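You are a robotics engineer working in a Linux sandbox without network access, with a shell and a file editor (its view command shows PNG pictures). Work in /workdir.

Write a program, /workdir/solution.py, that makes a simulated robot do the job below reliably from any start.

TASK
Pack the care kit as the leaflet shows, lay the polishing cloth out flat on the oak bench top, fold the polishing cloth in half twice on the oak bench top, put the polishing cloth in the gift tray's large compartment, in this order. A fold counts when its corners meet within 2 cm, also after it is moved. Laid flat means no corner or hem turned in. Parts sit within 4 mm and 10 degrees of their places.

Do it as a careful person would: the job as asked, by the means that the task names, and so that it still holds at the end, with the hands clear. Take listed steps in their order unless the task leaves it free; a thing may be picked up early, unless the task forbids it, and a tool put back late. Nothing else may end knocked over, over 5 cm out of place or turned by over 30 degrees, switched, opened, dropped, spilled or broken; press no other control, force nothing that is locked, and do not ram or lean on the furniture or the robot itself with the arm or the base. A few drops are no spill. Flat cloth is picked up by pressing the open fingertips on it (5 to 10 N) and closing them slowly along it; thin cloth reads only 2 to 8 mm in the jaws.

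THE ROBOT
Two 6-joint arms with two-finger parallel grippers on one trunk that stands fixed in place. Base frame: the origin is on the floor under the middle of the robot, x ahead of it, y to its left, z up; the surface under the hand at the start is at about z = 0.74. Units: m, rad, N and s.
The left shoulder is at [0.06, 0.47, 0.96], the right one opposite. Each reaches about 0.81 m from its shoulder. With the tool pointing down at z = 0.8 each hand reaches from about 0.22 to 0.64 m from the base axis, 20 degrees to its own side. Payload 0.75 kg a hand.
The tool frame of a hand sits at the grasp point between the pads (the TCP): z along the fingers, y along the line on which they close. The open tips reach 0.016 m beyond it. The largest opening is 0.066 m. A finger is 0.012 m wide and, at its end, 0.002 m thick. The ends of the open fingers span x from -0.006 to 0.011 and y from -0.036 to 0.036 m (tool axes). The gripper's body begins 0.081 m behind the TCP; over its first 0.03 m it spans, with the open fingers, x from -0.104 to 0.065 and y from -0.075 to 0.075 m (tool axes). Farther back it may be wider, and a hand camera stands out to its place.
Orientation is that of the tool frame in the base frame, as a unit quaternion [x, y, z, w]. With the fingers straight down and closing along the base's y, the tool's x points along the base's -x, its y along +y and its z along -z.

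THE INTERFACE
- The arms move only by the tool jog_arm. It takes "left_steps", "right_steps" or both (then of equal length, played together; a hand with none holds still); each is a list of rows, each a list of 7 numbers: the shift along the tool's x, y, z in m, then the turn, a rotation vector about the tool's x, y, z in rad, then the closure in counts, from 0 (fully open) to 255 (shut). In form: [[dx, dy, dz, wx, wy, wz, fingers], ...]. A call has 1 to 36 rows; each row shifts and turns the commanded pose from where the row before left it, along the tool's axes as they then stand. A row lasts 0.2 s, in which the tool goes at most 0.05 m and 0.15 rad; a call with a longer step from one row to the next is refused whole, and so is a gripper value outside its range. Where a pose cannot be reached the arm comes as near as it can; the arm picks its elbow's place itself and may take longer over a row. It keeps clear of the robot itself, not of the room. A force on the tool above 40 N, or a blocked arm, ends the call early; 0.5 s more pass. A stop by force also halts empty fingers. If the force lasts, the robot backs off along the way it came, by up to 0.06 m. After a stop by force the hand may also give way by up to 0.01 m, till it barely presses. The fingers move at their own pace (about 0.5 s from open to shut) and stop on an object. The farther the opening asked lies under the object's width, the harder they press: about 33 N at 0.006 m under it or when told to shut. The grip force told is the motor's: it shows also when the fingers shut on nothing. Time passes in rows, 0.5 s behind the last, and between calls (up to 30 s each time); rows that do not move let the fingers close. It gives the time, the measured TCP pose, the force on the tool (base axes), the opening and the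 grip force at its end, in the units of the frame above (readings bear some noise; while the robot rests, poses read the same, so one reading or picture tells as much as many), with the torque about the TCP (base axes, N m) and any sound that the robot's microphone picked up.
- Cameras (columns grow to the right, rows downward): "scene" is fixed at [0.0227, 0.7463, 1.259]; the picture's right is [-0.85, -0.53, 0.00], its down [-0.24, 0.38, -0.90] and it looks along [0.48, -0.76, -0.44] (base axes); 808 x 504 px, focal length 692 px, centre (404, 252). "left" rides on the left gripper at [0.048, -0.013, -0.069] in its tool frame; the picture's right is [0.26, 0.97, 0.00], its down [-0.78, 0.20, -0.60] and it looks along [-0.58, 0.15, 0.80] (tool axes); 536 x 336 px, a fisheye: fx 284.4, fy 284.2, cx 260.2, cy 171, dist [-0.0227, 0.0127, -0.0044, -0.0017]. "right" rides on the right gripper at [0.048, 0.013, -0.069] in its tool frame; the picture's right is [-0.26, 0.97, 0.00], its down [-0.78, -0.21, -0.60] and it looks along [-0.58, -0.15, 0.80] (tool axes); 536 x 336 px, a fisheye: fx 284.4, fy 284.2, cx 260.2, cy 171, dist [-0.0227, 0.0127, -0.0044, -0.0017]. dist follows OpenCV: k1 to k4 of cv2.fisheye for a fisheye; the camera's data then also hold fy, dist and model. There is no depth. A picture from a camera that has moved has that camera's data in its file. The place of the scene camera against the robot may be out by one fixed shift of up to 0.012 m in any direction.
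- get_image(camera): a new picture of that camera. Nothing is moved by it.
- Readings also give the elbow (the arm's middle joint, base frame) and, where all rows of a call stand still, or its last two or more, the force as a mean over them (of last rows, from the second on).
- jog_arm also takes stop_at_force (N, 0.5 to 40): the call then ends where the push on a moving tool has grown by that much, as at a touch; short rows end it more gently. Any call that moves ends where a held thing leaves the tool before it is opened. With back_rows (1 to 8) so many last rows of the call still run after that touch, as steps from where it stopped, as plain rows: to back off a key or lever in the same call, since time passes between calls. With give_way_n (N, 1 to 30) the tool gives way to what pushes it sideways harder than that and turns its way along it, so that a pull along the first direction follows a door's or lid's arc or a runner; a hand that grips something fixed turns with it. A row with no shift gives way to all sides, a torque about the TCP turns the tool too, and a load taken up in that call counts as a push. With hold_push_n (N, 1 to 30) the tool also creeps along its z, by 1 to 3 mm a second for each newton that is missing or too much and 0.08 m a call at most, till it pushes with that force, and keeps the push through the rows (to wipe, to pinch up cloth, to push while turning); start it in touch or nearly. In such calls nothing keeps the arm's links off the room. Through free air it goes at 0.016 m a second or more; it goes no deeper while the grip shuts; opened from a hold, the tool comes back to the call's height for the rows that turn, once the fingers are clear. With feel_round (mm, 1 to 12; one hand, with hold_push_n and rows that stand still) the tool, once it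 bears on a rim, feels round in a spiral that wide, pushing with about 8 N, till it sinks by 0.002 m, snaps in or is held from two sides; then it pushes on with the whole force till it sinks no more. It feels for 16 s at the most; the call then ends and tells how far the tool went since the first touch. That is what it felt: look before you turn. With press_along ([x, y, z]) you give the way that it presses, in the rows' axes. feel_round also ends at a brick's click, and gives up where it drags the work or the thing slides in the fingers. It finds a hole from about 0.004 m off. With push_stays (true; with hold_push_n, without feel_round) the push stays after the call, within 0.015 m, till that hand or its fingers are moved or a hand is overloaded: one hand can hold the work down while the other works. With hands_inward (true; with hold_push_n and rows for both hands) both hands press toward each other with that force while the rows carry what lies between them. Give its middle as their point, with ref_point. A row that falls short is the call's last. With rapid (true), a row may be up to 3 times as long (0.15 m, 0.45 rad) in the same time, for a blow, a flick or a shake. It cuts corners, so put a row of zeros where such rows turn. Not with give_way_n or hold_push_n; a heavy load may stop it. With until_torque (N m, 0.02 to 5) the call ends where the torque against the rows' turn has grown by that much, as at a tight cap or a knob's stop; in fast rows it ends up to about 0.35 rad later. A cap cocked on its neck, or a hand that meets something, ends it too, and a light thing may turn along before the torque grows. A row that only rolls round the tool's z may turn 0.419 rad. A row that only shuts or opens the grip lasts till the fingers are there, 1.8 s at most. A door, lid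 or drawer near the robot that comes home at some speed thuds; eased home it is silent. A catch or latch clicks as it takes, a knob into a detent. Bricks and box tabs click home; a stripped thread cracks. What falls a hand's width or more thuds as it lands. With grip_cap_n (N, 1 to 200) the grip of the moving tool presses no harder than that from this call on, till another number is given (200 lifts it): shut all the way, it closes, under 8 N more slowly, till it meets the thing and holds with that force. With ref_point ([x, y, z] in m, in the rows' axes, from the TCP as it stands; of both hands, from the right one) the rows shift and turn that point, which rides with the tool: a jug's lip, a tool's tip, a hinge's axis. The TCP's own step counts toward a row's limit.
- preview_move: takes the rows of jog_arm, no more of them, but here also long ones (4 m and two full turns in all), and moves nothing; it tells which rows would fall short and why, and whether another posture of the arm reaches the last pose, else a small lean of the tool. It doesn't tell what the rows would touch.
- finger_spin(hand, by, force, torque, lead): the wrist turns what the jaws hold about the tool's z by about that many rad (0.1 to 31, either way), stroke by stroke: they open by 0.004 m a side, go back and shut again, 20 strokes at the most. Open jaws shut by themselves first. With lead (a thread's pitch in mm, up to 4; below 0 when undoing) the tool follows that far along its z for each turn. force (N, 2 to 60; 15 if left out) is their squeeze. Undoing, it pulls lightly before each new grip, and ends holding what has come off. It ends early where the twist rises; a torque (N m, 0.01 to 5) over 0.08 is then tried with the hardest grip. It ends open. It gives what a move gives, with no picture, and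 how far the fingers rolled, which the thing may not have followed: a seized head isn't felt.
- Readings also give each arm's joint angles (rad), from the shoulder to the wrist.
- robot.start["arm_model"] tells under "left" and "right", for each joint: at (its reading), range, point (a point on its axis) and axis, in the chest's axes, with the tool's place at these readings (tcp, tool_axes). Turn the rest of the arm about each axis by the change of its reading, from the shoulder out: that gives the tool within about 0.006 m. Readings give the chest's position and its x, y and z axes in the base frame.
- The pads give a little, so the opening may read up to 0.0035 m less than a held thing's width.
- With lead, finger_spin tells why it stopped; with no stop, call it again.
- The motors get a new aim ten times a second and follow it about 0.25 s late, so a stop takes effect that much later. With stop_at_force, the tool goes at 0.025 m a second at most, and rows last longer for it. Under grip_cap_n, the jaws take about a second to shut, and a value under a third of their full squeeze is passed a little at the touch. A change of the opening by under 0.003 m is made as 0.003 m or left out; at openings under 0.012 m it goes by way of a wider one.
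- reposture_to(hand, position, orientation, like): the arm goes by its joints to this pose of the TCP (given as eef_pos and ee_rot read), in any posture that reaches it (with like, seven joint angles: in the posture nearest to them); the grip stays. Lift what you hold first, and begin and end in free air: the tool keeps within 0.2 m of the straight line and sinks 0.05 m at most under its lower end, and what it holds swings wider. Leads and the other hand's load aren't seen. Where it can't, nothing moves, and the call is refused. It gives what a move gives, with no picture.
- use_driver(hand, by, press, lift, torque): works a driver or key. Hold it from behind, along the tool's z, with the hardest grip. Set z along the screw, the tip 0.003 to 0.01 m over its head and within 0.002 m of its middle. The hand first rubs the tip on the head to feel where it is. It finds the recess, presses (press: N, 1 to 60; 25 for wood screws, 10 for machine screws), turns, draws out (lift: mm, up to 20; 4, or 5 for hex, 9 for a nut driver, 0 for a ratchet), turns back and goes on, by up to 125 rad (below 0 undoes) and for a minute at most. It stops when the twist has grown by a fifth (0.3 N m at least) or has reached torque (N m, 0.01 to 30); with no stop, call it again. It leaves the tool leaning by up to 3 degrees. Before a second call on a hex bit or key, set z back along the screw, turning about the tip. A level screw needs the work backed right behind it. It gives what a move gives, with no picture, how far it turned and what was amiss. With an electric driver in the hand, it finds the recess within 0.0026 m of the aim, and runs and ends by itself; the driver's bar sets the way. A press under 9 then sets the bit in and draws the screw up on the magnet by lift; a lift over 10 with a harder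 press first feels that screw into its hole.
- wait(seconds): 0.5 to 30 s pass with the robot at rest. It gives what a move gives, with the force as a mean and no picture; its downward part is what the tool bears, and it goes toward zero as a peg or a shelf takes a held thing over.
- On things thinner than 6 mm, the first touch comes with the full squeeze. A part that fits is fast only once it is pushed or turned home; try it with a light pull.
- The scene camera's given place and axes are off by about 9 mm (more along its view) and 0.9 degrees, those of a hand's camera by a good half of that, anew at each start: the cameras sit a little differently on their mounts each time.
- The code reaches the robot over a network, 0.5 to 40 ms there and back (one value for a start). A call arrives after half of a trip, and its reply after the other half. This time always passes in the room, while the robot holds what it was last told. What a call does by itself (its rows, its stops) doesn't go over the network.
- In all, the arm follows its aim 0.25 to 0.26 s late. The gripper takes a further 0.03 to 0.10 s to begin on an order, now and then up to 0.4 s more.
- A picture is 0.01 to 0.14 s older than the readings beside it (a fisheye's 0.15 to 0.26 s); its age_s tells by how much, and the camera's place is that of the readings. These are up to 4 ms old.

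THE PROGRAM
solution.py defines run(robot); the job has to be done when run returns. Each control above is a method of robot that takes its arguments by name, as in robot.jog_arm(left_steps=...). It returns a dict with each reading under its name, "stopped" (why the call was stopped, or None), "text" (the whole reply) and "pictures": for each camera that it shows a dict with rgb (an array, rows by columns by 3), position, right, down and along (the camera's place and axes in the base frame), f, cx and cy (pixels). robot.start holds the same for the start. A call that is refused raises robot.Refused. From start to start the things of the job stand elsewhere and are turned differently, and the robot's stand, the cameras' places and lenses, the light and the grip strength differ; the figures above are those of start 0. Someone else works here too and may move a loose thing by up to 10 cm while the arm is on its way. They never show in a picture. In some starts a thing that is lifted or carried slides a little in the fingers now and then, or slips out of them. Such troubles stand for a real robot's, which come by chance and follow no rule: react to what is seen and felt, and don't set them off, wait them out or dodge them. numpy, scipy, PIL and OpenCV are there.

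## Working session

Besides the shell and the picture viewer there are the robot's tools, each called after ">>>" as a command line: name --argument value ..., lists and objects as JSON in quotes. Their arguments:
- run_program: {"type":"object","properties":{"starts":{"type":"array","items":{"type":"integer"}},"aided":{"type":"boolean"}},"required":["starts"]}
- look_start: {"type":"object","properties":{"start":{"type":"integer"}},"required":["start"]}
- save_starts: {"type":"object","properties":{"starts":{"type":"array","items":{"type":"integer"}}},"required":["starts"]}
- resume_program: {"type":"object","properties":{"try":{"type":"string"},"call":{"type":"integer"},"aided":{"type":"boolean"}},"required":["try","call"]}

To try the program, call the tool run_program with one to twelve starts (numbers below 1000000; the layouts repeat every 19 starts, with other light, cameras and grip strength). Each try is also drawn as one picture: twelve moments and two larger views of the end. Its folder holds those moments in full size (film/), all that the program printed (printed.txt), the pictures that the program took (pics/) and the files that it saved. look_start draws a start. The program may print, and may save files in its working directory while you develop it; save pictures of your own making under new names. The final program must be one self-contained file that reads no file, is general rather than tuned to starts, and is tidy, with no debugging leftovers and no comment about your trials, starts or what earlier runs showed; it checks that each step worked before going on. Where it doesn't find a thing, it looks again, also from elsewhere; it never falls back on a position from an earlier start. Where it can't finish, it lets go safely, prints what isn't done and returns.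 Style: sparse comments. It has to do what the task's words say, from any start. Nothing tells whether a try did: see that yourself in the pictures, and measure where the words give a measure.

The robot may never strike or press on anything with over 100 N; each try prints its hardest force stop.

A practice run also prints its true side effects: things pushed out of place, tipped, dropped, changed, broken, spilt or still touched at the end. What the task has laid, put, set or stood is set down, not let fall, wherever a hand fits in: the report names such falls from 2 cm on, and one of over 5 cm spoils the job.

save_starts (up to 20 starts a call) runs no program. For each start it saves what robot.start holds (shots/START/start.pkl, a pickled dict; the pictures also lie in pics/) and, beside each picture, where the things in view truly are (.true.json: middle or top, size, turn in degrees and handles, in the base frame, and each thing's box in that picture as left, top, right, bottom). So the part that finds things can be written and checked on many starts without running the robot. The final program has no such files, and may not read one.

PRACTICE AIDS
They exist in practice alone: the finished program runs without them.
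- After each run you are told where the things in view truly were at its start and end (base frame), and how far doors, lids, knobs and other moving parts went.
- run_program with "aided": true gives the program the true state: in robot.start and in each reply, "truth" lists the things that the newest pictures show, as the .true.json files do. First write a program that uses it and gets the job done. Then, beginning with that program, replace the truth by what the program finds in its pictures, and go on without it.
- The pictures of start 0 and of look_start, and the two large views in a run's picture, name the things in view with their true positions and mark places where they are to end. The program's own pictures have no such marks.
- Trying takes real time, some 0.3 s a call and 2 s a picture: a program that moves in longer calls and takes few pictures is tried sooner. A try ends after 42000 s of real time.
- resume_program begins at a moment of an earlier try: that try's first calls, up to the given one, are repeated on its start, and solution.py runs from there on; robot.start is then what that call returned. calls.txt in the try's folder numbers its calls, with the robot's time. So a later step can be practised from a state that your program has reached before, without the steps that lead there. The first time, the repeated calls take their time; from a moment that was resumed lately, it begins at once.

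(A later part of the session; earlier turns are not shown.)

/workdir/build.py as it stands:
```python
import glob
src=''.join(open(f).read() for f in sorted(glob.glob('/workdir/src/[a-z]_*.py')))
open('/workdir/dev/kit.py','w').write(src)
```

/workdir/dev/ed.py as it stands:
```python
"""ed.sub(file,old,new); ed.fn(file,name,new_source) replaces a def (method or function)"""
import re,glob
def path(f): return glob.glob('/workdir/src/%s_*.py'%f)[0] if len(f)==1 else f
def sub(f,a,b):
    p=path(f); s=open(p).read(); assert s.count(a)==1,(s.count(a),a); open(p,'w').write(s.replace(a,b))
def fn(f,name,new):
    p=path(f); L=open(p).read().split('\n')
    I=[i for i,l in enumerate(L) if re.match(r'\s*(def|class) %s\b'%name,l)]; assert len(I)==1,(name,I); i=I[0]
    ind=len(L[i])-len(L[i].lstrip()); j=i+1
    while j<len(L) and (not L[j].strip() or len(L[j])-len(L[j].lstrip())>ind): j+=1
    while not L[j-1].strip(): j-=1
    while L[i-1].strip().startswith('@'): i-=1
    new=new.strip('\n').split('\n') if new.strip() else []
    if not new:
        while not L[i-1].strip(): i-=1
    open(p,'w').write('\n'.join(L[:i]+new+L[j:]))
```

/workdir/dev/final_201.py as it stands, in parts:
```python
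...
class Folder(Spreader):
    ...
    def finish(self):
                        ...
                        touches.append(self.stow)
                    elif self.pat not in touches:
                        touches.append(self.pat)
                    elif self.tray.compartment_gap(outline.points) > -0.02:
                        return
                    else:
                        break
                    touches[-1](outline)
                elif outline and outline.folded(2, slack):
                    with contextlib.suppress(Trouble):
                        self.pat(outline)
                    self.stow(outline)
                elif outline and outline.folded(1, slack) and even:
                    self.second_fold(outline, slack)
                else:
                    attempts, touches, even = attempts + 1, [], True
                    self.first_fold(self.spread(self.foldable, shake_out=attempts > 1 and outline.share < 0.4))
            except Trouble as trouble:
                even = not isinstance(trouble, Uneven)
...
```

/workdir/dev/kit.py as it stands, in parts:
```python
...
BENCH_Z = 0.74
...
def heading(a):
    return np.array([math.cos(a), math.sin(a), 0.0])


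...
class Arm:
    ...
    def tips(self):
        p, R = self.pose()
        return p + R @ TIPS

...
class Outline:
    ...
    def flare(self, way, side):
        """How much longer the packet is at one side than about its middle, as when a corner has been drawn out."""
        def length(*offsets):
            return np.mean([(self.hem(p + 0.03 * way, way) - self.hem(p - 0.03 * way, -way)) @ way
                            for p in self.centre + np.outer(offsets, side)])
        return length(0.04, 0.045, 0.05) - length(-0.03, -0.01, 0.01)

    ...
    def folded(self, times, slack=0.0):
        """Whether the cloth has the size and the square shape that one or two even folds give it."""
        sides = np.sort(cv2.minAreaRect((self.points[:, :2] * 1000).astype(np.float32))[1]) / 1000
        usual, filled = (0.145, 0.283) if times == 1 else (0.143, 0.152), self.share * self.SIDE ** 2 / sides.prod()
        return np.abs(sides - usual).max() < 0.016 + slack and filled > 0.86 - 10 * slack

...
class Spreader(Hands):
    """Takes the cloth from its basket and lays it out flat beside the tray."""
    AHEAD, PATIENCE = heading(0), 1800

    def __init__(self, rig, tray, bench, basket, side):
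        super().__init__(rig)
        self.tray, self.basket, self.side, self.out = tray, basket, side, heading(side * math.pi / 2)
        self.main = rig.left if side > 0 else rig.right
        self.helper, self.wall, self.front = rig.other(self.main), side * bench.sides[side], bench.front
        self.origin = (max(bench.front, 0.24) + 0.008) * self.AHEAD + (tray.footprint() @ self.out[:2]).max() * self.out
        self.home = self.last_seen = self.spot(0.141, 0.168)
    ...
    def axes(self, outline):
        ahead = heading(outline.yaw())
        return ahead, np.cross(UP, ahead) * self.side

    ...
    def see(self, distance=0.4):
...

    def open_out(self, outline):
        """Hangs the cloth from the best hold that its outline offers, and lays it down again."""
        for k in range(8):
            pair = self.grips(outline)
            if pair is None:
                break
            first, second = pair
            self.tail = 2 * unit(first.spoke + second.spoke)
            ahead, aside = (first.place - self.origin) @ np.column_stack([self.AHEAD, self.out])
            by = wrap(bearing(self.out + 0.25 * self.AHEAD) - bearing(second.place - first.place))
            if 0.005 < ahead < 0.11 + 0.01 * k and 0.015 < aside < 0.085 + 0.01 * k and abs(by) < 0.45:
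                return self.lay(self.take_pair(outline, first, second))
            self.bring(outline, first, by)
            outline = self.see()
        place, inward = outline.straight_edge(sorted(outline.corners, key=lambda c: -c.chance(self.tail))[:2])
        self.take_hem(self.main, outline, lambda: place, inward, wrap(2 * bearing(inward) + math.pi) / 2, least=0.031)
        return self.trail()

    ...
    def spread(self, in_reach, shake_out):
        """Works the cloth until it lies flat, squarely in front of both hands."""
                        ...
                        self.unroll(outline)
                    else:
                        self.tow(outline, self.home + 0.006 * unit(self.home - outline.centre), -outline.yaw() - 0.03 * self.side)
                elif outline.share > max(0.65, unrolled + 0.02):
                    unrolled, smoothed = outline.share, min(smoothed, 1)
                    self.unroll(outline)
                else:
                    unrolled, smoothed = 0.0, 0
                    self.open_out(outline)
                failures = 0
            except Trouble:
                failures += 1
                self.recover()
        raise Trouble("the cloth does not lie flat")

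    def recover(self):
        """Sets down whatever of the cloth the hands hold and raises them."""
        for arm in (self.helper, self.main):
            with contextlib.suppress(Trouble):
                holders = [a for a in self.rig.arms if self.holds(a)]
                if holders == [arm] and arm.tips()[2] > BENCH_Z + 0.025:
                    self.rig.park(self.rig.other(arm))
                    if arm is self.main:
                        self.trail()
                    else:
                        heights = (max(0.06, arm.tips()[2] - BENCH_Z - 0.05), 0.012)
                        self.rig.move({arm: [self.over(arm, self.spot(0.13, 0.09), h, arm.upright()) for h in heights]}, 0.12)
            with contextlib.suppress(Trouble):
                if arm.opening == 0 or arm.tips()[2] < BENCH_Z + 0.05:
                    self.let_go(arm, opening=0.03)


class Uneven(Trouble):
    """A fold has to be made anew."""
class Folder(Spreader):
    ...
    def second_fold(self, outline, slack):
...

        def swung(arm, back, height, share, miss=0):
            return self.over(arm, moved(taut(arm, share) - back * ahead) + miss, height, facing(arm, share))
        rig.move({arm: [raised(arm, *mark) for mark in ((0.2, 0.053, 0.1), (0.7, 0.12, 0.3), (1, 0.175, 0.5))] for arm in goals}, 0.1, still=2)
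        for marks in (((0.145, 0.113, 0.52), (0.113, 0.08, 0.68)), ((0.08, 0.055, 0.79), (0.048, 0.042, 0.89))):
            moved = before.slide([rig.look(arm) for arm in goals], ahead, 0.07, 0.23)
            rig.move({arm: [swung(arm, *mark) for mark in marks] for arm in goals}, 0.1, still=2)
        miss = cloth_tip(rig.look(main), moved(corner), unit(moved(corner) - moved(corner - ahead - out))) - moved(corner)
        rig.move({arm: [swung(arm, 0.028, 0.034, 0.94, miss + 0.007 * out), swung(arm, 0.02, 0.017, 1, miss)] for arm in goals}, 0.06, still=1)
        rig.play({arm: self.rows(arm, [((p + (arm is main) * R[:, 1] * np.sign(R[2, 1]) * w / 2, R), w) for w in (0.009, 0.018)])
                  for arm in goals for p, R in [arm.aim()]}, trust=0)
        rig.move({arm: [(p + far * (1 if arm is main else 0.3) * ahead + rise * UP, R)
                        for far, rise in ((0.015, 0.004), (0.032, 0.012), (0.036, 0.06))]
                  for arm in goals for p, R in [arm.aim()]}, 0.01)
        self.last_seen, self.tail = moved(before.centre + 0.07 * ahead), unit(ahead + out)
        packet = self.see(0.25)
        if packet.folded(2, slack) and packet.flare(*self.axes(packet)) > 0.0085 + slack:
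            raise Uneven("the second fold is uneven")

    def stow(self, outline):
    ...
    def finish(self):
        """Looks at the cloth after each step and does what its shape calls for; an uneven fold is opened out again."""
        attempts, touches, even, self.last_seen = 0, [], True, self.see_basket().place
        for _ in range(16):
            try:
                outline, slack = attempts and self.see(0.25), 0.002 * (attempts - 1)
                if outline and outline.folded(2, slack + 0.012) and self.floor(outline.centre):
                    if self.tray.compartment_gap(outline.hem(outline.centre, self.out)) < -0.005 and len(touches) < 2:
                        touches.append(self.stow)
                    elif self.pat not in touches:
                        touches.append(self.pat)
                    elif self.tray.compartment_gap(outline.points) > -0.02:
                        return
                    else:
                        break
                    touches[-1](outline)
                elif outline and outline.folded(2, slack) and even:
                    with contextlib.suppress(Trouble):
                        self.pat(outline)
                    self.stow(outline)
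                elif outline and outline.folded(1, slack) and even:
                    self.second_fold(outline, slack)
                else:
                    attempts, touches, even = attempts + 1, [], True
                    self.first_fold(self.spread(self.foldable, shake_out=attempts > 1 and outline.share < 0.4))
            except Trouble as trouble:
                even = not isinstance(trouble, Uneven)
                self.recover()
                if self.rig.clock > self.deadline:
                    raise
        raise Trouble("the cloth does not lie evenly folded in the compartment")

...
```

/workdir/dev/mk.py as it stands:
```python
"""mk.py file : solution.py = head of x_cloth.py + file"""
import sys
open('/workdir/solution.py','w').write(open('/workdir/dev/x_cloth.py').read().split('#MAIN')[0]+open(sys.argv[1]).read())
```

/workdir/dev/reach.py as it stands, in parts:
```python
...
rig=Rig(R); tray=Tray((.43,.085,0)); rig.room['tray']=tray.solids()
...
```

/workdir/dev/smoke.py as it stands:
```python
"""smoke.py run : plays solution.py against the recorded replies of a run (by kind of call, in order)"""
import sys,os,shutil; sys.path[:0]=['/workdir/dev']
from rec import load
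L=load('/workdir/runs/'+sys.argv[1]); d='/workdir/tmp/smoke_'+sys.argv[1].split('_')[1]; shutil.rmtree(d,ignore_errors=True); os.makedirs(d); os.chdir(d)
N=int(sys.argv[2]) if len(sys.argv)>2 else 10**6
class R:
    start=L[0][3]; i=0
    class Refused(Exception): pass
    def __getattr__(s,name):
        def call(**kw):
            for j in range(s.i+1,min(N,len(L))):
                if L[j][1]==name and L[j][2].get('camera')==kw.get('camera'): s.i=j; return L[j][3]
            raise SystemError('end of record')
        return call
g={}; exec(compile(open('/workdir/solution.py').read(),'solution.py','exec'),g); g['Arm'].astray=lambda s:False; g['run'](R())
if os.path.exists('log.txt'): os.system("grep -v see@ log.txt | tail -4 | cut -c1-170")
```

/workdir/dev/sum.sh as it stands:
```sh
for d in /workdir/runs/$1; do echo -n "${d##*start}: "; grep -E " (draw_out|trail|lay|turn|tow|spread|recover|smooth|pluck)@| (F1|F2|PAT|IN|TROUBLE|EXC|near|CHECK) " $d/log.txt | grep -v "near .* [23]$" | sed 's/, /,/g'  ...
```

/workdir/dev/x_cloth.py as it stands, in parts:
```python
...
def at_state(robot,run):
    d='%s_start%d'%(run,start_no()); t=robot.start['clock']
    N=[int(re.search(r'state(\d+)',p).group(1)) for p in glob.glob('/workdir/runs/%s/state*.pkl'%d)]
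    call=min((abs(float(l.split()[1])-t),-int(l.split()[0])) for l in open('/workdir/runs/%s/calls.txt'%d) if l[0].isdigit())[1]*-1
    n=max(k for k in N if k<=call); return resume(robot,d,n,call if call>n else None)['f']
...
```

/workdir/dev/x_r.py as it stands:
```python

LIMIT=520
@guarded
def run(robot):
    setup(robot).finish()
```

>>> resume_program --try "213_start255" --call 431 --aided true

```text
start 255: the program ran to its end; ended at 823 s after 23 calls; force stops 0; side effects: care basket was pushed out of place; picture: runs/222_start255/film.png
truly, at the start (base frame, m): silver dip jar middle [0.456, 0.273, 0.772], turned -86.0 degrees; gem wash bottle middle [0.516, 0.283, 0.786], turned 179.0 degrees; rouge stick middle [0.637, 0.207, 0.75], turned -170.0 degrees; polish stick middle [0.403, 0.286, 0.78], turned 180.0 degrees; buffing block middle [0.294, 0.279, 0.769], turned -131.0 degrees; polishing cloth middle [0.634, -0.456, 0.759], its own corners [[0.699, -0.346, 0.781], [0.526, -0.401, 0.745], [0.559, -0.557, 0.745], [0.73, -0.493, 0.747]], 40% lying open; oak bench top top [0.645, 0.085, 0.74], turned -90.0 degrees; gift tray's large compartment top [0.395, 0.085, 0.745], turned -90.0 degrees; gift tray middle [0.43, 0.085, 0.753], turned -90.0 degrees; care goods board middle [0.453, 0.273, 0.744], turned -86.0 degrees
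truly, at the end (base frame, m): silver dip jar middle [0.519, 0.13, 0.769], turned -118.0 degrees; gem wash bottle middle [0.518, 0.078, 0.783], turned 147.0 degrees; rouge stick middle [0.519, 0.177, 0.777], turned -156.0 degrees; polish stick middle [0.519, -0.004, 0.777], turned 93.0 degrees; buffing block middle [0.518, 0.035, 0.768], turned 91.0 degrees; polishing cloth middle [0.36, -0.127, 0.747], its own corners [[0.405, -0.203, 0.741], [0.415, -0.204, 0.743], [0.428, -0.196, 0.741], [0.404, -0.198, 0.743]], 27% lying open; oak bench top top [0.645, 0.085, 0.74], turned -90.0 degrees; gift tray's large compartment top [0.395, 0.086, 0.745], turned -90.0 degrees; gift tray middle [0.429, 0.086, 0.753], turned -90.0 degrees; care goods board middle [0.453, 0.273, 0.744], turned -86.0 degrees; small basket middle [0.719, -0.472, 0.77], turned -90.0 degrees; care kit leaflet middle [0.79, 0.038, 0.873], turned -80.0 degrees
```

```bash
cd /workdir/dev; cut -c1-170 ../runs/222*/log.txt
```

```text
 438  797  see@431  share 0.24 c[368, -134] short 110  w18.4/65.9 [[415,-206,1],[422,-205,12],[435,-193,1],[414,-200,6]] 0.26
 438  797  F2 [[20, 13, 0], [-1, 6, 5], [7, 1, 11]] 24 24
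 438  797  size [146, 148] 0.24 
 438  797  FLARE 13 tip [437, -191, 0]
 449  813  see@443  share 0.25 c[362, -128] short 108  w18.4/65.9 [[405,-203,1],[414,-203,3],[428,-195,1],[404,-198,3]] 0.26
 449  813  F2 [[23, 8, 0], [9, 0, 2], [-1, 5, 2]] 24 24
 449  813  size [145, 147] 0.25 
 449  813  FLARE 9
 453  822  pat@449   w18.4/5.4 [[405,-203,1],[415,-204,3],[428,-196,1],[404,-198,3]] 0.27
 454  822  PAT [[23, 7, 0], [10, -1, 2], [-1, 5, 2]] 24 24
```

```bash
cd /workdir/dev; python3 - <<'EOF'
from ed import *
sub('m','''        packet = self.see(0.25)
        if packet.folded(2, slack) and packet.flare(*self.axes(packet)) > 0.0085 + slack:
            raise Uneven("the second fold is uneven")
''','')
sub('m','''elif outline and outline.folded(2, slack) and even:
''','''elif outline and outline.folded(2, slack):
                    flares.append(outline.flare(*self.axes(outline)))
''')
sub('m','attempts, touches, even, self.last_seen = 0, [], True,','attempts, touches, flares, even, self.last_seen = 0, [], [], True,')
sub('m','attempts, touches, even = attempts + 1, [], True','attempts, touches, flares, even = attempts + 1, [], [], True')
sub('m','outline.points) > -0.02:','outline.points) > -0.02 and all(flare < 0.009 for flare in flares[:1]):')
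sub('m','swung(arm, 0.028, 0.034','swung(arm, 0.029, 0.034')
sub('m','swung(arm, 0.02, 0.017','swung(arm, 0.021, 0.017')
sub('l','heading(0), 1800','heading(0), 1500')
sub('l','''                if holders == [arm] and arm.tips()[2] > BENCH_Z + 0.025:''','''                if holders == [arm] and (arm.tips()[2] > BENCH_Z + 0.025 or arm.tips()[0] < self.front + 0.02):''')
sub('l','''    def open_out(self, outline):''','''    def open_out(self, outline, doubled):''')
sub('l','''            if pair is None:
                break''','''            if pair is None or doubled:
                break''')
sub('l','self.open_out(outline)','self.open_out(outline, doubled=shake_out and outline.share < 0.33)')
EOF
python3 ../build.py; python3 mk.py x_r.py; python3 smoke.py 116_start4 | tail -2
cat > x_q.py <<'EOF'
LIMIT=930
@guarded
def run(robot):
    f=at_state(robot,'213'); G.ctx['f']=f; f.deadline=f.rig.clock+1200
    f.spread(f.foldable,True)
EOF
python3 mk.py x_q.py; python3 -m pyflakes kit.py 2>&1 | head; grep -n "    def recover" -A22 kit.py
```

```text
 204  456  finish@0 RAISED SystemError('end of record')
 204  456  EXC SystemError('end of record') [('run', 66), ('finish', 2507), ('see', 8), ('see', 1980), ('views', 1969), ('go', 693), ('follow', 68), ('follow', 602), ('pl
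python3.13: No module named pyflakes
2284:    def recover(self):
2285-        """Sets down whatever of the cloth the hands hold and raises them."""
2286-        for arm in (self.helper, self.main):
2287-            with contextlib.suppress(Trouble):
2288-                holders = [a for a in self.rig.arms if self.holds(a)]
2289-                if holders == [arm] and (arm.tips()[2] > BENCH_Z + 0.025 or arm.tips()[0] < self.front + 0.02):
2290-                    self.rig.park(self.rig.other(arm))
2291-                    if arm is self.main:
2292-                        self.trail()
2293-                    else:
2294-                        heights = (max(0.06, arm.tips()[2] - BENCH_Z - 0.05), 0.012)
2295-                        self.rig.move({arm: [self.over(arm, self.spot(0.13, 0.09), h, arm.upright()) for h in heights]}, 0.12)
2296-            with contextlib.suppress(Trouble):
2297-                if arm.opening == 0 or arm.tips()[2] < BENCH_Z + 0.05:
2298-                    self.let_go(arm, opening=0.03)
2299-
2300-
2301-class Uneven(Trouble):
2302-    """A fold has to be made anew."""
2303-
2304-
2305-class Folder(Spreader):
2306-    """Folds the flat cloth twice and lays it in the tray."""
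```

>>> resume_program --try "213_start254" --call 405 --aided true

```text
start 254: the program ran to its end; ended at 987 s after 147 calls; force stops 0; side effects: care basket was pushed out of place; picture: runs/223_start254/film.png
truly, at the start (base frame, m): silver dip jar middle [0.443, 0.265, 0.772], turned -90.0 degrees; gem wash bottle middle [0.558, 0.294, 0.786], turned 25.0 degrees; rouge stick middle [0.544, 0.214, 0.772], turned -174.0 degrees; polish stick middle [0.38, 0.206, 0.77], turned 6.0 degrees; buffing block middle [0.326, 0.265, 0.771], turned -90.0 degrees; polishing cloth middle [0.691, -0.315, 0.759], its own corners [[0.796, -0.241, 0.781], [0.616, -0.22, 0.745], [0.582, -0.377, 0.745], [0.764, -0.387, 0.747]], 40% lying open; oak bench top top [0.645, 0.085, 0.74], turned -90.0 degrees; gift tray's large compartment top [0.396, 0.085, 0.745], turned -90.0 degrees; gift tray middle [0.43, 0.085, 0.753], turned -90.0 degrees; teal t-shirt middle [0.627, 0.63, 0.766], its own corners (two of the hem, then the upper outer ends) [[0.604, 0.685, 0.746], [0.651, 0.66, 0.742], [0.593, 0.621, 0.741], [0.773, 0.632, 0.747]], the middle of its top edge [0.665, 0.591, 0.742], 20% lying open
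truly, at the end (base frame, m): silver dip jar middle [0.517, 0.127, 0.769], turned -117.0 degrees; gem wash bottle middle [0.517, 0.077, 0.783], turned -1.0 degrees; rouge stick middle [0.517, 0.174, 0.777], turned 166.0 degrees; polish stick middle [0.517, -0.005, 0.777], turned 37.0 degrees; buffing block middle [0.518, 0.033, 0.768], turned -89.0 degrees; polishing cloth middle [0.46, -0.245, 0.743], its own corners [[0.329, -0.101, 0.745], [0.319, -0.371, 0.743], [0.597, -0.373, 0.753], [0.53, -0.123, 0.747]], 90% lying open; oak bench top top [0.645, 0.085, 0.74], turned -90.0 degrees; gift tray's large compartment top [0.394, 0.084, 0.745], turned -90.0 degrees; small basket middle [0.719, -0.478, 0.77], turned -91.0 degrees; care goods board middle [0.44, 0.265, 0.744], turned -90.0 degrees; gift tray middle [0.429, 0.084, 0.753], turned -90.0 degrees; care kit leaflet middle [0.776, 0.091, 0.873], turned -93.0 degrees; teal t-shirt middle [0.627, 0.63, 0.766], its own corners (two of the hem, then the upper outer ends) [[0.604, 0.685, 0.746], [0.651, 0.66, 0.742], [0.593, 0.621, 0.741], [0.773, 0.632, 0.747]], the middle of its top edge [0.665, 0.591, 0.742], 20% lying open
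```

```bash
cd /workdir/dev; sh sum.sh '223_*'
```

```text
254: {412  F2 [[9,4,2],[0,5,2],[14,3,5]] 14 15} trail33 trail35 trail30 recover30 trail34 trail36 u39 w90 lay90 !spread {552  EXC SystemError('time') [('run',66),('spread',2244),('see',7)]} 
```

```bash
cd /workdir; python3 build.py; cp dev/kit.py solution.py; cp dev/kit.py dev/final_224.py; head -20 solution.py; grep -n "open(\|truth\|pickle\|print(" solution.py; grep -n "#" solution.py | cut -c1-170; python3 -c "import solution; print('ok')"
```

```text
"""Pack the care kit, then spread the polishing cloth, fold it twice and put it in the tray."""
import contextlib
import copy
import functools
import itertools
import math

import cv2
import numpy as np
from scipy import ndimage
from scipy.optimize import least_squares
from scipy.spatial.transform import Rotation

UP = np.array([0.0, 0.0, 1.0])
BENCH_Z = 0.74
OPEN = 0.066
TIP = 0.016


def unit(v):
748:    def footprint(self, margin=0.0):
1037:        self.front = self.ends(x, lit.mean(0), tray.footprint(0.015)[:, 0])[0]
1038:        self.back = self.ends(x, np.percentile(wood, 85, axis=0), tray.footprint()[:, 0])[1]
1039:        right, left = self.ends(y, wood[:, x > self.front].mean(1), tray.footprint(0.2)[:, 1])
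1043:        covered &= ~plan.fill(tray.footprint(0.004))
1087:    def footprint(self, margin=0.0):
1707:        return self.mask[self.PLAN.fill(thing.footprint())].mean()
1951:        self.origin = (max(bench.front, 0.24) + 0.008) * self.AHEAD + (tray.footprint() @ self.out[:2]).max() * self.out
2025:                    excess = (step.footprint() @ self.out[:2]).max() + 0.012 - self.wall
2580:        print("Nothing is done:", error)
2587:            print(f"Not done: {name} ({error})")
2041:        # The hand backs off as it comes down, or it would stub the corner that hangs below it.
2147:        # The fingers leave toward the robot, which wipes out the hem that was rolled up between them.
2453:            # A slack hem would run a pleat into the fold, and a taut one would jerk the corners as it is let go.
ok
```

>>> run_program --starts '[1012,1013,1014,1015,1016,1017,1018,1019,1020,1021,1022,1023]'

```text
start 1012: the program ran to its end; ended at 969 s after 563 calls; force stops 0; side effects: none; picture: runs/224_start1012/film.png
truly, at the start (base frame, m): silver dip jar middle [0.326, 0.266, 0.772], turned 96.0 degrees; gem wash bottle middle [0.583, 0.298, 0.786], turned 19.0 degrees; rouge stick middle [0.394, 0.249, 0.78], turned 176.0 degrees; polish stick middle [0.406, 0.348, 0.75], turned 2.0 degrees; buffing block middle [0.524, 0.285, 0.771], turned 37.0 degrees; polishing cloth middle [0.583, -0.443, 0.759], its own corners [[0.709, -0.42, 0.781], [0.555, -0.325, 0.745], [0.458, -0.453, 0.745], [0.619, -0.54, 0.747]], 41% lying open; oak bench top top [0.645, 0.085, 0.74], turned -90.0 degrees; gift tray's large compartment top [0.396, 0.085, 0.745], turned -90.0 degrees; care goods board middle [0.453, 0.269, 0.744], turned -88.0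 degrees; gift tray middle [0.43, 0.085, 0.753], turned -90.0 degrees; care kit leaflet middle [0.785, 0.101, 0.873], turned -94.0 degrees
truly, at the end (base frame, m): silver dip jar middle [0.519, 0.128, 0.769], turned 82.0 degrees; gem wash bottle middle [0.519, 0.078, 0.783], turned -14.0 degrees; rouge stick middle [0.519, 0.174, 0.777], turned 171.0 degrees; polish stick middle [0.519, -0.005, 0.777], turned -104.0 degrees; buffing block middle [0.519, 0.035, 0.768], turned -91.0 degrees; polishing cloth middle [0.397, 0.081, 0.75], its own corners [[0.323, 0.017, 0.746], [0.33, 0.016, 0.754], [0.332, 0.019, 0.749], [0.331, 0.016, 0.747]], 26% lying open; oak bench top top [0.645, 0.085, 0.74], turned -90.0 degrees; gift tray's large compartment top [0.395, 0.084, 0.745], turned -90.0 degrees; care goods board middle [0.453, 0.269, 0.744], turned -88.0 degrees; small basket middle [0.577, -0.44, 0.77], turned -127.0 degrees; teal t-shirt middle [0.627, 0.63, 0.766], its own corners (two of the hem, then the upper outer ends) [[0.604, 0.685, 0.746], [0.651, 0.66, 0.742], [0.593, 0.621, 0.741], [0.773, 0.632, 0.747]], the middle of its top edge [0.665, 0.591, 0.742], 20% lying open

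start 1013: the program ran to its end; ended at 1082 s after 589 calls; force stops 0; side effects: none; picture: runs/224_start1013/film.png
truly, at the start (base frame, m): silver dip jar middle [0.398, 0.268, 0.772], turned -91.0 degrees; gem wash bottle middle [0.582, 0.235, 0.757], turned -102.0 degrees; rouge stick middle [0.452, 0.318, 0.772], turned 114.0 degrees; polish stick middle [0.323, 0.208, 0.768], turned 129.0 degrees; buffing block middle [0.283, 0.32, 0.768], turned -52.0 degrees; polishing cloth middle [0.525, -0.379, 0.759], its own corners [[0.608, -0.282, 0.781], [0.429, -0.306, 0.745], [0.435, -0.466, 0.745], [0.614, -0.431, 0.747]], 40% lying open; oak bench top top [0.595, 0.085, 0.74], turned -90.0 degrees; gift tray's large compartment top [0.346, 0.085, 0.745], turned -90.0 degrees; gift tray middle [0.38, 0.085, 0.753], turned -90.0 degrees; care goods board middle [0.394, 0.268, 0.744], turned -91.0 degrees; small basket middle [0.522, -0.378, 0.77], turned -88.0 degrees
truly, at the end (base frame, m): silver dip jar middle [0.47, 0.129, 0.769], turned -109.0 degrees; gem wash bottle middle [0.47, 0.078, 0.783], turned 86.0 degrees; rouge stick middle [0.469, 0.176, 0.777], turned 78.0 degrees; polish stick middle [0.47, -0.004, 0.777], turned 163.0 degrees; buffing block middle [0.47, 0.034, 0.768], turned 90.0 degrees; polishing cloth middle [0.338, 0.065, 0.75], its own corners [[0.267, 0.0, 0.746], [0.268, 0.0, 0.753], [0.269, 0.004, 0.75], [0.274, 0.0, 0.748]], 25% lying open; oak bench top top [0.595, 0.085, 0.74], turned -90.0 degrees; gift tray's large compartment top [0.345, 0.085, 0.745], turned -90.0 degrees; care goods board middle [0.393, 0.269, 0.744], turned -91.0 degrees; small basket middle [0.522, -0.381, 0.77],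 turned -88.0 degrees; teal t-shirt middle [0.577, 0.63, 0.766], its own corners (two of the hem, then the upper outer ends) [[0.554, 0.685, 0.746], [0.601, 0.66, 0.742], [0.543, 0.621, 0.741], [0.723, 0.632, 0.747]], the middle of its top edge [0.615, 0.591, 0.742], 20% lying open; gift tray middle [0.38, 0.085, 0.753], turned -90.0 degrees

start 1014: the program ran to its end; ended at 981 s after 536 calls; force stops 0; side effects: none; picture: runs/224_start1014/film.png
truly, at the start (base frame, m): silver dip jar middle [0.443, 0.265, 0.772], turned -90.0 degrees; gem wash bottle middle [0.558, 0.294, 0.786], turned 25.0 degrees; rouge stick middle [0.544, 0.214, 0.772], turned -174.0 degrees; polish stick middle [0.38, 0.206, 0.77], turned 6.0 degrees; buffing block middle [0.326, 0.265, 0.771], turned -90.0 degrees; polishing cloth middle [0.691, -0.315, 0.759], its own corners [[0.796, -0.241, 0.781], [0.616, -0.22, 0.745], [0.582, -0.377, 0.745], [0.764, -0.387, 0.747]], 40% lying open; oak bench top top [0.645, 0.085, 0.74], turned -90.0 degrees; gift tray's large compartment top [0.396, 0.085, 0.745], turned -90.0 degrees; gift tray middle [0.43, 0.085, 0.753], turned -90.0 degrees; teal t-shirt middle [0.627, 0.63, 0.766], its own corners (two of the hem, then the upper outer ends) [[0.604, 0.685, 0.746], [0.651, 0.66, 0.742], [0.593, 0.621, 0.741], [0.773, 0.632, 0.747]], the middle of its top edge [0.665, 0.591, 0.742], 20% lying open
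truly, at the end (base frame, m): silver dip jar middle [0.518, 0.127, 0.769], turned -122.0 degrees; gem wash bottle middle [0.517, 0.077, 0.783], turned 3.0 degrees; rouge stick middle [0.516, 0.174, 0.777], turned 177.0 degrees; polish stick middle [0.517, -0.005, 0.777], turned 36.0 degrees; buffing block middle [0.519, 0.034, 0.768], turned -89.0 degrees; polishing cloth middle [0.388, 0.078, 0.75], its own corners [[0.317, 0.014, 0.746], [0.32, 0.016, 0.755], [0.322, 0.018, 0.751], [0.32, 0.014, 0.749]], 25% lying open; oak bench top top [0.645, 0.085, 0.74], turned -90.0 degrees; gift tray's large compartment top [0.393, 0.083, 0.745], turned -90.0 degrees; care goods board middle [0.44, 0.265, 0.744], turned -90.0 degrees

start 1015: the program ran to its end; ended at 990 s after 547 calls; force stops 0; side effects: none; picture: runs/224_start1015/film.png
truly, at the start (base frame, m): silver dip jar middle [0.456, 0.273, 0.772], turned -86.0 degrees; gem wash bottle middle [0.516, 0.283, 0.786], turned 179.0 degrees; rouge stick middle [0.637, 0.207, 0.75], turned -170.0 degrees; polish stick middle [0.403, 0.286, 0.78], turned 180.0 degrees; buffing block middle [0.294, 0.279, 0.769], turned -131.0 degrees; polishing cloth middle [0.633, -0.456, 0.759], its own corners [[0.699, -0.346, 0.781], [0.526, -0.401, 0.745], [0.559, -0.557, 0.745], [0.73, -0.493, 0.747]], 40% lying open; oak bench top top [0.645, 0.085, 0.74], turned -90.0 degrees; gift tray's large compartment top [0.395, 0.085, 0.745], turned -90.0 degrees; gift tray middle [0.43, 0.085, 0.753], turned -90.0 degrees; care goods board middle [0.453, 0.272, 0.744], turned -86.0 degrees
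truly, at the end (base frame, m): silver dip jar middle [0.52, 0.128, 0.769], turned -52.0 degrees; gem wash bottle middle [0.519, 0.078, 0.783], turned 111.0 degrees; rouge stick middle [0.52, 0.175, 0.777], turned -150.0 degrees; polish stick middle [0.52, -0.006, 0.777], turned -160.0 degrees; buffing block middle [0.517, 0.035, 0.768], turned 90.0 degrees; polishing cloth middle [0.39, 0.078, 0.749], its own corners [[0.323, 0.008, 0.746], [0.323, 0.012, 0.752], [0.322, 0.016, 0.751], [0.33, 0.007, 0.748]], 27% lying open; oak bench top top [0.645, 0.085, 0.74], turned -90.0 degrees; gift tray's large compartment top [0.395, 0.085, 0.745], turned -90.0 degrees; care goods board middle [0.453, 0.273, 0.744], turned -86.0 degrees; small basket middle [0.625, -0.457, 0.77], turned -78.0 degrees; teal t-shirt middle [0.627, 0.63, 0.766], its own corners (two of the hem, then the upper outer ends) [[0.604, 0.685, 0.746], [0.651, 0.66, 0.742], [0.593, 0.621, 0.741], [0.773, 0.632, 0.747]], the middle of its top edge [0.665, 0.591, 0.742], 20% lying open

start 1016: the program ran to its end; ended at 921 s after 503 calls; force stops 0; side effects: none; picture: runs/224_start1016/film.png
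truly, at the start (base frame, m): silver dip jar middle [0.3, 0.265, 0.772], turned 167.0 degrees; gem wash bottle middle [0.578, 0.233, 0.786], turned 119.0 degrees; rouge stick middle [0.497, 0.294, 0.78], turned 12.0 degrees; polish stick middle [0.57, 0.352, 0.75], turned 1.0 degrees; buffing block middle [0.378, 0.333, 0.751], turned -90.0 degrees; polishing cloth middle [0.505, -0.325, 0.759], its own corners [[0.587, -0.227, 0.781], [0.408, -0.253, 0.745], [0.416, -0.413, 0.745], [0.595, -0.376, 0.747]], 40% lying open; oak bench top top [0.645, 0.085, 0.74], turned -90.0 degrees; gift tray's large compartment top [0.396, 0.085, 0.745], turned -90.0 degrees; gift tray middle [0.43, 0.085, 0.753], turned -90.0 degrees; care goods board middle [0.44, 0.265, 0.744], turned -90.0 degrees; small basket middle [0.502, -0.324, 0.77], turned -87.0 degrees
truly, at the end (base frame, m): silver dip jar middle [0.519, 0.127, 0.769], turned 69.0 degrees; gem wash bottle middle [0.52, 0.076, 0.783], turned 108.0 degrees; rouge stick middle [0.519, 0.173, 0.777], turned -30.0 degrees; polish stick middle [0.52, -0.007, 0.777], turned -60.0 degrees; buffing block middle [0.52, 0.033, 0.768], turned -88.0 degrees; polishing cloth middle [0.386, 0.079, 0.75], its own corners [[0.316, 0.012, 0.746], [0.319, 0.016, 0.754], [0.322, 0.017, 0.75], [0.322, 0.013, 0.748]], 26% lying open; oak bench top top [0.645, 0.085, 0.74], turned -90.0 degrees; gift tray's large compartment top [0.395, 0.082, 0.745], turned -89.0 degrees; small basket middle [0.5, -0.329, 0.77], turned -87.0 degrees; care goods board middle [0.44, 0.265, 0.744], turned -90.0 degrees; teal t-shirt middle [0.627, 0.63, 0.766], its own corners (two of the hem, then the upper outer ends) [[0.604, 0.685, 0.746], [0.651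, 0.66, 0.742], [0.593, 0.621, 0.741], [0.773, 0.632, 0.747]], the middle of its top edge [0.665, 0.591, 0.742], 20% lying open

start 1017: the program ran to its end; ended at 879 s after 479 calls; force stops 0; side effects: none; picture: runs/224_start1017/film.png
truly, at the start (base frame, m): silver dip jar middle [0.447, 0.243, 0.772], turned -78.0 degrees; gem wash bottle middle [0.627, 0.262, 0.756], turned 88.0 degrees; rouge stick middle [0.301, 0.342, 0.75], turned 0.0 degrees; polish stick middle [0.315, 0.206, 0.77], turned 113.0 degrees; buffing block middle [0.326, 0.265, 0.771], turned -90.0 degrees; polishing cloth middle [0.592, -0.406, 0.759], its own corners [[0.633, -0.285, 0.781], [0.475, -0.374, 0.745], [0.54, -0.52, 0.745], [0.694, -0.422, 0.747]], 40% lying open; oak bench top top [0.645, 0.085, 0.74], turned -90.0 degrees; gift tray's large compartment top [0.395, 0.085, 0.745], turned -90.0 degrees; care goods board middle [0.44, 0.265, 0.744], turned -90.0 degrees; gift tray middle [0.43, 0.085, 0.753], turned -90.0 degrees; care kit leaflet middle [0.75, 0.059, 0.873], turned -93.0 degrees
truly, at the end (base frame, m): silver dip jar middle [0.519, 0.128, 0.769], turned -112.0 degrees; gem wash bottle middle [0.519, 0.079, 0.783], turned -97.0 degrees; rouge stick middle [0.519, 0.175, 0.777], turned 121.0 degrees; polish stick middle [0.519, -0.005, 0.777], turned 150.0 degrees; buffing block middle [0.519, 0.036, 0.768], turned 90.0 degrees; polishing cloth middle [0.383, 0.081, 0.75], its own corners [[0.314, 0.015, 0.746], [0.312, 0.021, 0.755], [0.314, 0.022, 0.749], [0.317, 0.017, 0.748]], 25% lying open; oak bench top top [0.645, 0.085, 0.74], turned -90.0 degrees; gift tray's large compartment top [0.395, 0.084, 0.745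], turned -90.0 degrees; care goods board middle [0.437, 0.266, 0.744], turned -90.0 degrees; small basket middle [0.587, -0.407, 0.77], turned -66.0 degrees

start 1018: the program ran to its end; ended at 889 s after 484 calls; force stops 0; side effects: none; picture: runs/224_start1018/film.png
truly, at the start (base frame, m): silver dip jar middle [0.449, 0.317, 0.768], turned -91.0 degrees; gem wash bottle middle [0.508, 0.237, 0.786], turned 137.0 degrees; rouge stick middle [0.498, 0.298, 0.78], turned -154.0 degrees; polish stick middle [0.386, 0.204, 0.771], turned -105.0 degrees; buffing block middle [0.285, 0.256, 0.768], turned -104.0 degrees; polishing cloth middle [0.662, -0.488, 0.759], its own corners [[0.777, -0.434, 0.781], [0.604, -0.381, 0.745], [0.543, -0.529, 0.745], [0.72, -0.573, 0.747]], 41% lying open; oak bench top top [0.645, 0.085, 0.74], turned -90.0 degrees; gift tray's large compartment top [0.396, 0.085, 0.745], turned -90.0 degrees; care goods board middle [0.448, 0.265, 0.744], turned -88.0 degrees; gift tray middle [0.43, 0.085, 0.753], turned -90.0 degrees; care kit leaflet middle [0.794, 0.135, 0.873], turned -83.0 degrees
truly, at the end (base frame, m): silver dip jar middle [0.518, 0.128, 0.769], turned -48.0 degrees; gem wash bottle middle [0.519, 0.078, 0.783], turned 131.0 degrees; rouge stick middle [0.518, 0.175, 0.777], turned -176.0 degrees; polish stick middle [0.517, -0.005, 0.777], turned -71.0 degrees; buffing block middle [0.518, 0.036, 0.768], turned 90.0 degrees; polishing cloth middle [0.397, 0.085, 0.75], its own corners [[0.322, 0.025, 0.746], [0.329, 0.024, 0.753], [0.332, 0.025, 0.75], [0.329, 0.026, 0.749]], 25% lying open; oak bench top top [0.645, 0.085, 0.74], turned -90.0 degrees; gift tray's large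 compartment top [0.395, 0.086, 0.745], turned -90.0 degrees; care goods board middle [0.448, 0.265, 0.744], turned -88.0 degrees; small basket middle [0.652, -0.483, 0.77], turned -112.0 degrees; teal t-shirt middle [0.627, 0.63, 0.766], its own corners (two of the hem, then the upper outer ends) [[0.604, 0.685, 0.746], [0.651, 0.66, 0.742], [0.593, 0.621, 0.741], [0.773, 0.632, 0.747]], the middle of its top edge [0.665, 0.591, 0.742], 20% lying open

start 1019: the program ran to its end; ended at 952 s after 530 calls; force stops 0; side effects: none; picture: runs/224_start1019/film.png
truly, at the start (base frame, m): silver dip jar middle [0.455, 0.251, 0.772], turned -118.0 degrees; gem wash bottle middle [0.636, 0.231, 0.755], turned -93.0 degrees; rouge stick middle [0.391, 0.206, 0.769], turned 108.0 degrees; polish stick middle [0.277, 0.283, 0.772], turned 47.0 degrees; buffing block middle [0.34, 0.315, 0.768], turned -17.0 degrees; polishing cloth middle [0.513, -0.402, 0.759], its own corners [[0.621, -0.333, 0.781], [0.442, -0.305, 0.745], [0.402, -0.459, 0.745], [0.583, -0.478, 0.747]], 41% lying open; oak bench top top [0.645, 0.085, 0.74], turned -90.0 degrees; gift tray's large compartment top [0.396, 0.085, 0.745], turned -90.0 degrees; gift tray middle [0.43, 0.085, 0.753], turned -90.0 degrees; care goods board middle [0.44, 0.265, 0.744], turned -90.0 degrees; small basket middle [0.51, -0.4, 0.77], turned -105.0 degrees
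truly, at the end (base frame, m): silver dip jar middle [0.519, 0.128, 0.769], turned -150.0 degrees; gem wash bottle middle [0.519, 0.078, 0.783], turned 139.0 degrees; rouge stick middle [0.517, 0.174, 0.777], turned 94.0 degrees; polish stick middle [0.519, -0.006, 0.777], turned 92.0 degrees; buffing block middle [0.519, 0.034, 0.768], turned -89.0 degrees; polishing cloth middle [0.389, 0.081, 0.75], its own corners [[0.321, 0.015, 0.746], [0.321, 0.017, 0.756], [0.321, 0.021, 0.75], [0.328, 0.014, 0.747]], 26% lying open; oak bench top top [0.645, 0.085, 0.74], turned -90.0 degrees; gift tray's large compartment top [0.395, 0.082, 0.745], turned -89.0 degrees; small basket middle [0.508, -0.403, 0.77], turned -104.0 degrees; care goods board middle [0.44, 0.265, 0.744], turned -90.0 degrees

start 1020: the program ran to its end; ended at 933 s after 528 calls; force stops 0; side effects: none; picture: runs/224_start1020/film.png
truly, at the start (base frame, m): silver dip jar middle [0.489, 0.235, 0.772], turned 81.0 degrees; gem wash bottle middle [0.398, 0.267, 0.786], turned -148.0 degrees; rouge stick middle [0.336, 0.341, 0.75], turned 180.0 degrees; polish stick middle [0.285, 0.35, 0.75], turned 6.0 degrees; buffing block middle [0.326, 0.265, 0.771], turned -90.0 degrees; polishing cloth middle [0.705, -0.418, 0.759], its own corners [[0.786, -0.319, 0.781], [0.607, -0.347, 0.745], [0.617, -0.507, 0.745], [0.795, -0.469, 0.747]], 40% lying open; oak bench top top [0.645, 0.085, 0.74], turned -90.0 degrees; gift tray's large compartment top [0.395, 0.085, 0.745], turned -90.0 degrees; care goods board middle [0.44, 0.265, 0.744], turned -90.0 degrees; gift tray middle [0.43, 0.085, 0.753], turned -90.0 degrees; care kit leaflet middle [0.751, 0.112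, 0.873], turned -101.0 degrees
truly, at the end (base frame, m): silver dip jar middle [0.52, 0.129, 0.769], turned 70.0 degrees; gem wash bottle middle [0.519, 0.078, 0.783], turned 143.0 degrees; rouge stick middle [0.52, 0.175, 0.777], turned 9.0 degrees; polish stick middle [0.52, -0.005, 0.777], turned 116.0 degrees; buffing block middle [0.519, 0.035, 0.768], turned 90.0 degrees; polishing cloth middle [0.39, 0.083, 0.75], its own corners [[0.318, 0.02, 0.746], [0.322, 0.023, 0.754], [0.322, 0.025, 0.75], [0.324, 0.017, 0.748]], 26% lying open; oak bench top top [0.645, 0.085, 0.74], turned -90.0 degrees; gift tray's large compartment top [0.396, 0.086, 0.745], turned -90.0 degrees; care goods board middle [0.44, 0.265, 0.744], turned -90.0 degrees; teal t-shirt middle [0.627, 0.631, 0.766], its own corners (two of the hem, then the upper outer ends) [[0.604, 0.686, 0.746], [0.65, 0.66, 0.742], [0.593, 0.621, 0.741], [0.773, 0.632, 0.747]], the middle of its top edge [0.665, 0.591, 0.742], 20% lying open

start 1021: the program ran to its end; ended at 857 s after 485 calls; force stops 0; side effects: none; picture: runs/224_start1021/film.png
truly, at the start (base frame, m): silver dip jar middle [0.396, 0.267, 0.772], turned -87.0 degrees; gem wash bottle middle [0.567, 0.206, 0.755], turned 38.0 degrees; rouge stick middle [0.412, 0.22, 0.772], turned -92.0 degrees; polish stick middle [0.295, 0.251, 0.78], turned 23.0 degrees; buffing block middle [0.489, 0.278, 0.771], turned -87.0 degrees; polishing cloth middle [0.67, -0.454, 0.759], its own corners [[0.745, -0.351, 0.781], [0.568, -0.389, 0.745], [0.587, -0.548, 0.745], [0.763, -0.5, 0.747]], 39% lying open; oak bench top top [0.595, 0.085, 0.74], turned -90.0 degrees; gift tray's large compartment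 top [0.346, 0.085, 0.745], turned -90.0 degrees; care goods board middle [0.393, 0.267, 0.744], turned -87.0 degrees; gift tray middle [0.38, 0.085, 0.753], turned -90.0 degrees
truly, at the end (base frame, m): silver dip jar middle [0.469, 0.129, 0.769], turned -48.0 degrees; gem wash bottle middle [0.469, 0.076, 0.783], turned 15.0 degrees; rouge stick middle [0.469, 0.174, 0.777], turned -121.0 degrees; polish stick middle [0.47, -0.007, 0.777], turned -49.0 degrees; buffing block middle [0.469, 0.033, 0.768], turned -90.0 degrees; polishing cloth middle [0.336, 0.076, 0.75], its own corners [[0.26, 0.013, 0.746], [0.272, 0.012, 0.756], [0.273, 0.014, 0.751], [0.267, 0.014, 0.748]], 26% lying open; oak bench top top [0.595, 0.085, 0.74], turned -90.0 degrees; gift tray's large compartment top [0.345, 0.084, 0.745], turned -90.0 degrees; care goods board middle [0.391, 0.27, 0.744], turned -86.0 degrees; teal t-shirt middle [0.577, 0.63, 0.766], its own corners (two of the hem, then the upper outer ends) [[0.554, 0.685, 0.746], [0.601, 0.66, 0.742], [0.543, 0.621, 0.741], [0.723, 0.632, 0.747]], the middle of its top edge [0.615, 0.591, 0.742], 20% lying open; small basket middle [0.658, -0.455, 0.77], turned -84.0 degrees; gift tray middle [0.379, 0.084, 0.753], turned -90.0 degrees

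start 1022: the program ran to its end; ended at 943 s after 513 calls; force stops 0; side effects: none; picture: runs/224_start1022/film.png
truly, at the start (base frame, m): silver dip jar middle [0.51, 0.313, 0.769], turned 91.0 degrees; gem wash bottle middle [0.389, 0.298, 0.786], turned 175.0 degrees; rouge stick middle [0.514, 0.249, 0.78], turned 118.0 degrees; polish stick middle [0.433, 0.285, 0.78], turned -125.0 degrees; buffing block middle [0.267, 0.323, 0.751], turned -74.0 degrees; polishing cloth middle [0.49, -0.396, 0.759], its own corners [[0.601, -0.333, 0.781], [0.424, -0.295, 0.745], [0.375, -0.447, 0.745], [0.555, -0.476, 0.747]], 40% lying open; oak bench top top [0.645, 0.085, 0.74], turned -90.0 degrees; gift tray's large compartment top [0.396, 0.085, 0.745], turned -90.0 degrees; gift tray middle [0.43, 0.085, 0.753], turned -90.0 degrees; care goods board middle [0.443, 0.276, 0.744], turned -99.0 degrees; small basket middle [0.487, -0.394, 0.77], turned -108.0 degrees
truly, at the end (base frame, m): silver dip jar middle [0.519, 0.129, 0.769], turned -33.0 degrees; gem wash bottle middle [0.519, 0.078, 0.783], turned -139.0 degrees; rouge stick middle [0.518, 0.175, 0.777], turned 99.0 degrees; polish stick middle [0.519, -0.005, 0.777], turned -27.0 degrees; buffing block middle [0.517, 0.036, 0.768], turned 91.0 degrees; polishing cloth middle [0.391, 0.07, 0.75], its own corners [[0.319, 0.015, 0.746], [0.33, -0.001, 0.749], [0.329, 0.016, 0.753], [0.327, 0.012, 0.747]], 28% lying open; oak bench top top [0.645, 0.085, 0.74], turned -90.0 degrees; gift tray's large compartment top [0.395, 0.085, 0.745], turned -90.0 degrees; small basket middle [0.484, -0.395, 0.77], turned -108.0 degrees; care goods board middle [0.443, 0.275,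 0.744], turned -99.0 degrees

start 1023: the program ran to its end; ended at 860 s after 480 calls; force stops 0; side effects: none; picture: runs/224_start1023/film.png
truly, at the start (base frame, m): silver dip jar middle [0.446, 0.282, 0.772], turned -124.0 degrees; gem wash bottle middle [0.578, 0.291, 0.786], turned -110.0 degrees; rouge stick middle [0.343, 0.338, 0.75], turned 179.0 degrees; polish stick middle [0.526, 0.342, 0.75], turned 180.0 degrees; buffing block middle [0.306, 0.265, 0.771], turned 180.0 degrees; polishing cloth middle [0.532, -0.412, 0.759], its own corners [[0.575, -0.292, 0.781], [0.416, -0.378, 0.745], [0.477, -0.525, 0.745], [0.633, -0.431, 0.747]], 40% lying open; oak bench top top [0.645, 0.085, 0.74], turned -90.0 degrees; gift tray's large compartment top [0.396, 0.085, 0.745], turned -90.0 degrees; care goods board middle [0.444, 0.26, 0.744], turned -90.0 degrees; gift tray middle [0.43, 0.085, 0.753], turned -90.0 degrees; small basket middle [0.528, -0.413, 0.77], turned -67.0 degrees; care kit leaflet middle [0.76, -0.011, 0.873], turned -91.0 degrees
truly, at the end (base frame, m): silver dip jar middle [0.519, 0.13, 0.769], turned -144.0 degrees; gem wash bottle middle [0.52, 0.078, 0.783], turned -157.0 degrees; rouge stick middle [0.519, 0.176, 0.777], turned 66.0 degrees; polish stick middle [0.518, -0.004, 0.777], turned -47.0 degrees; buffing block middle [0.519, 0.036, 0.768], turned -90.0 degrees; polishing cloth middle [0.392, 0.084, 0.75], its own corners [[0.321, 0.021, 0.746], [0.326, 0.02, 0.754], [0.327, 0.021, 0.749], [0.327, 0.019, 0.747]], 26% lying open; oak bench top top [0.645, 0.085, 0.74], turned -90.0 degrees; gift tray's large compartment top [0.395, 0.086, 0.745], turned -90.0 degrees; small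 basket middle [0.527, -0.407, 0.77], turned -68.0 degrees; care goods board middle [0.444, 0.26, 0.744], turned -90.0 degrees
```

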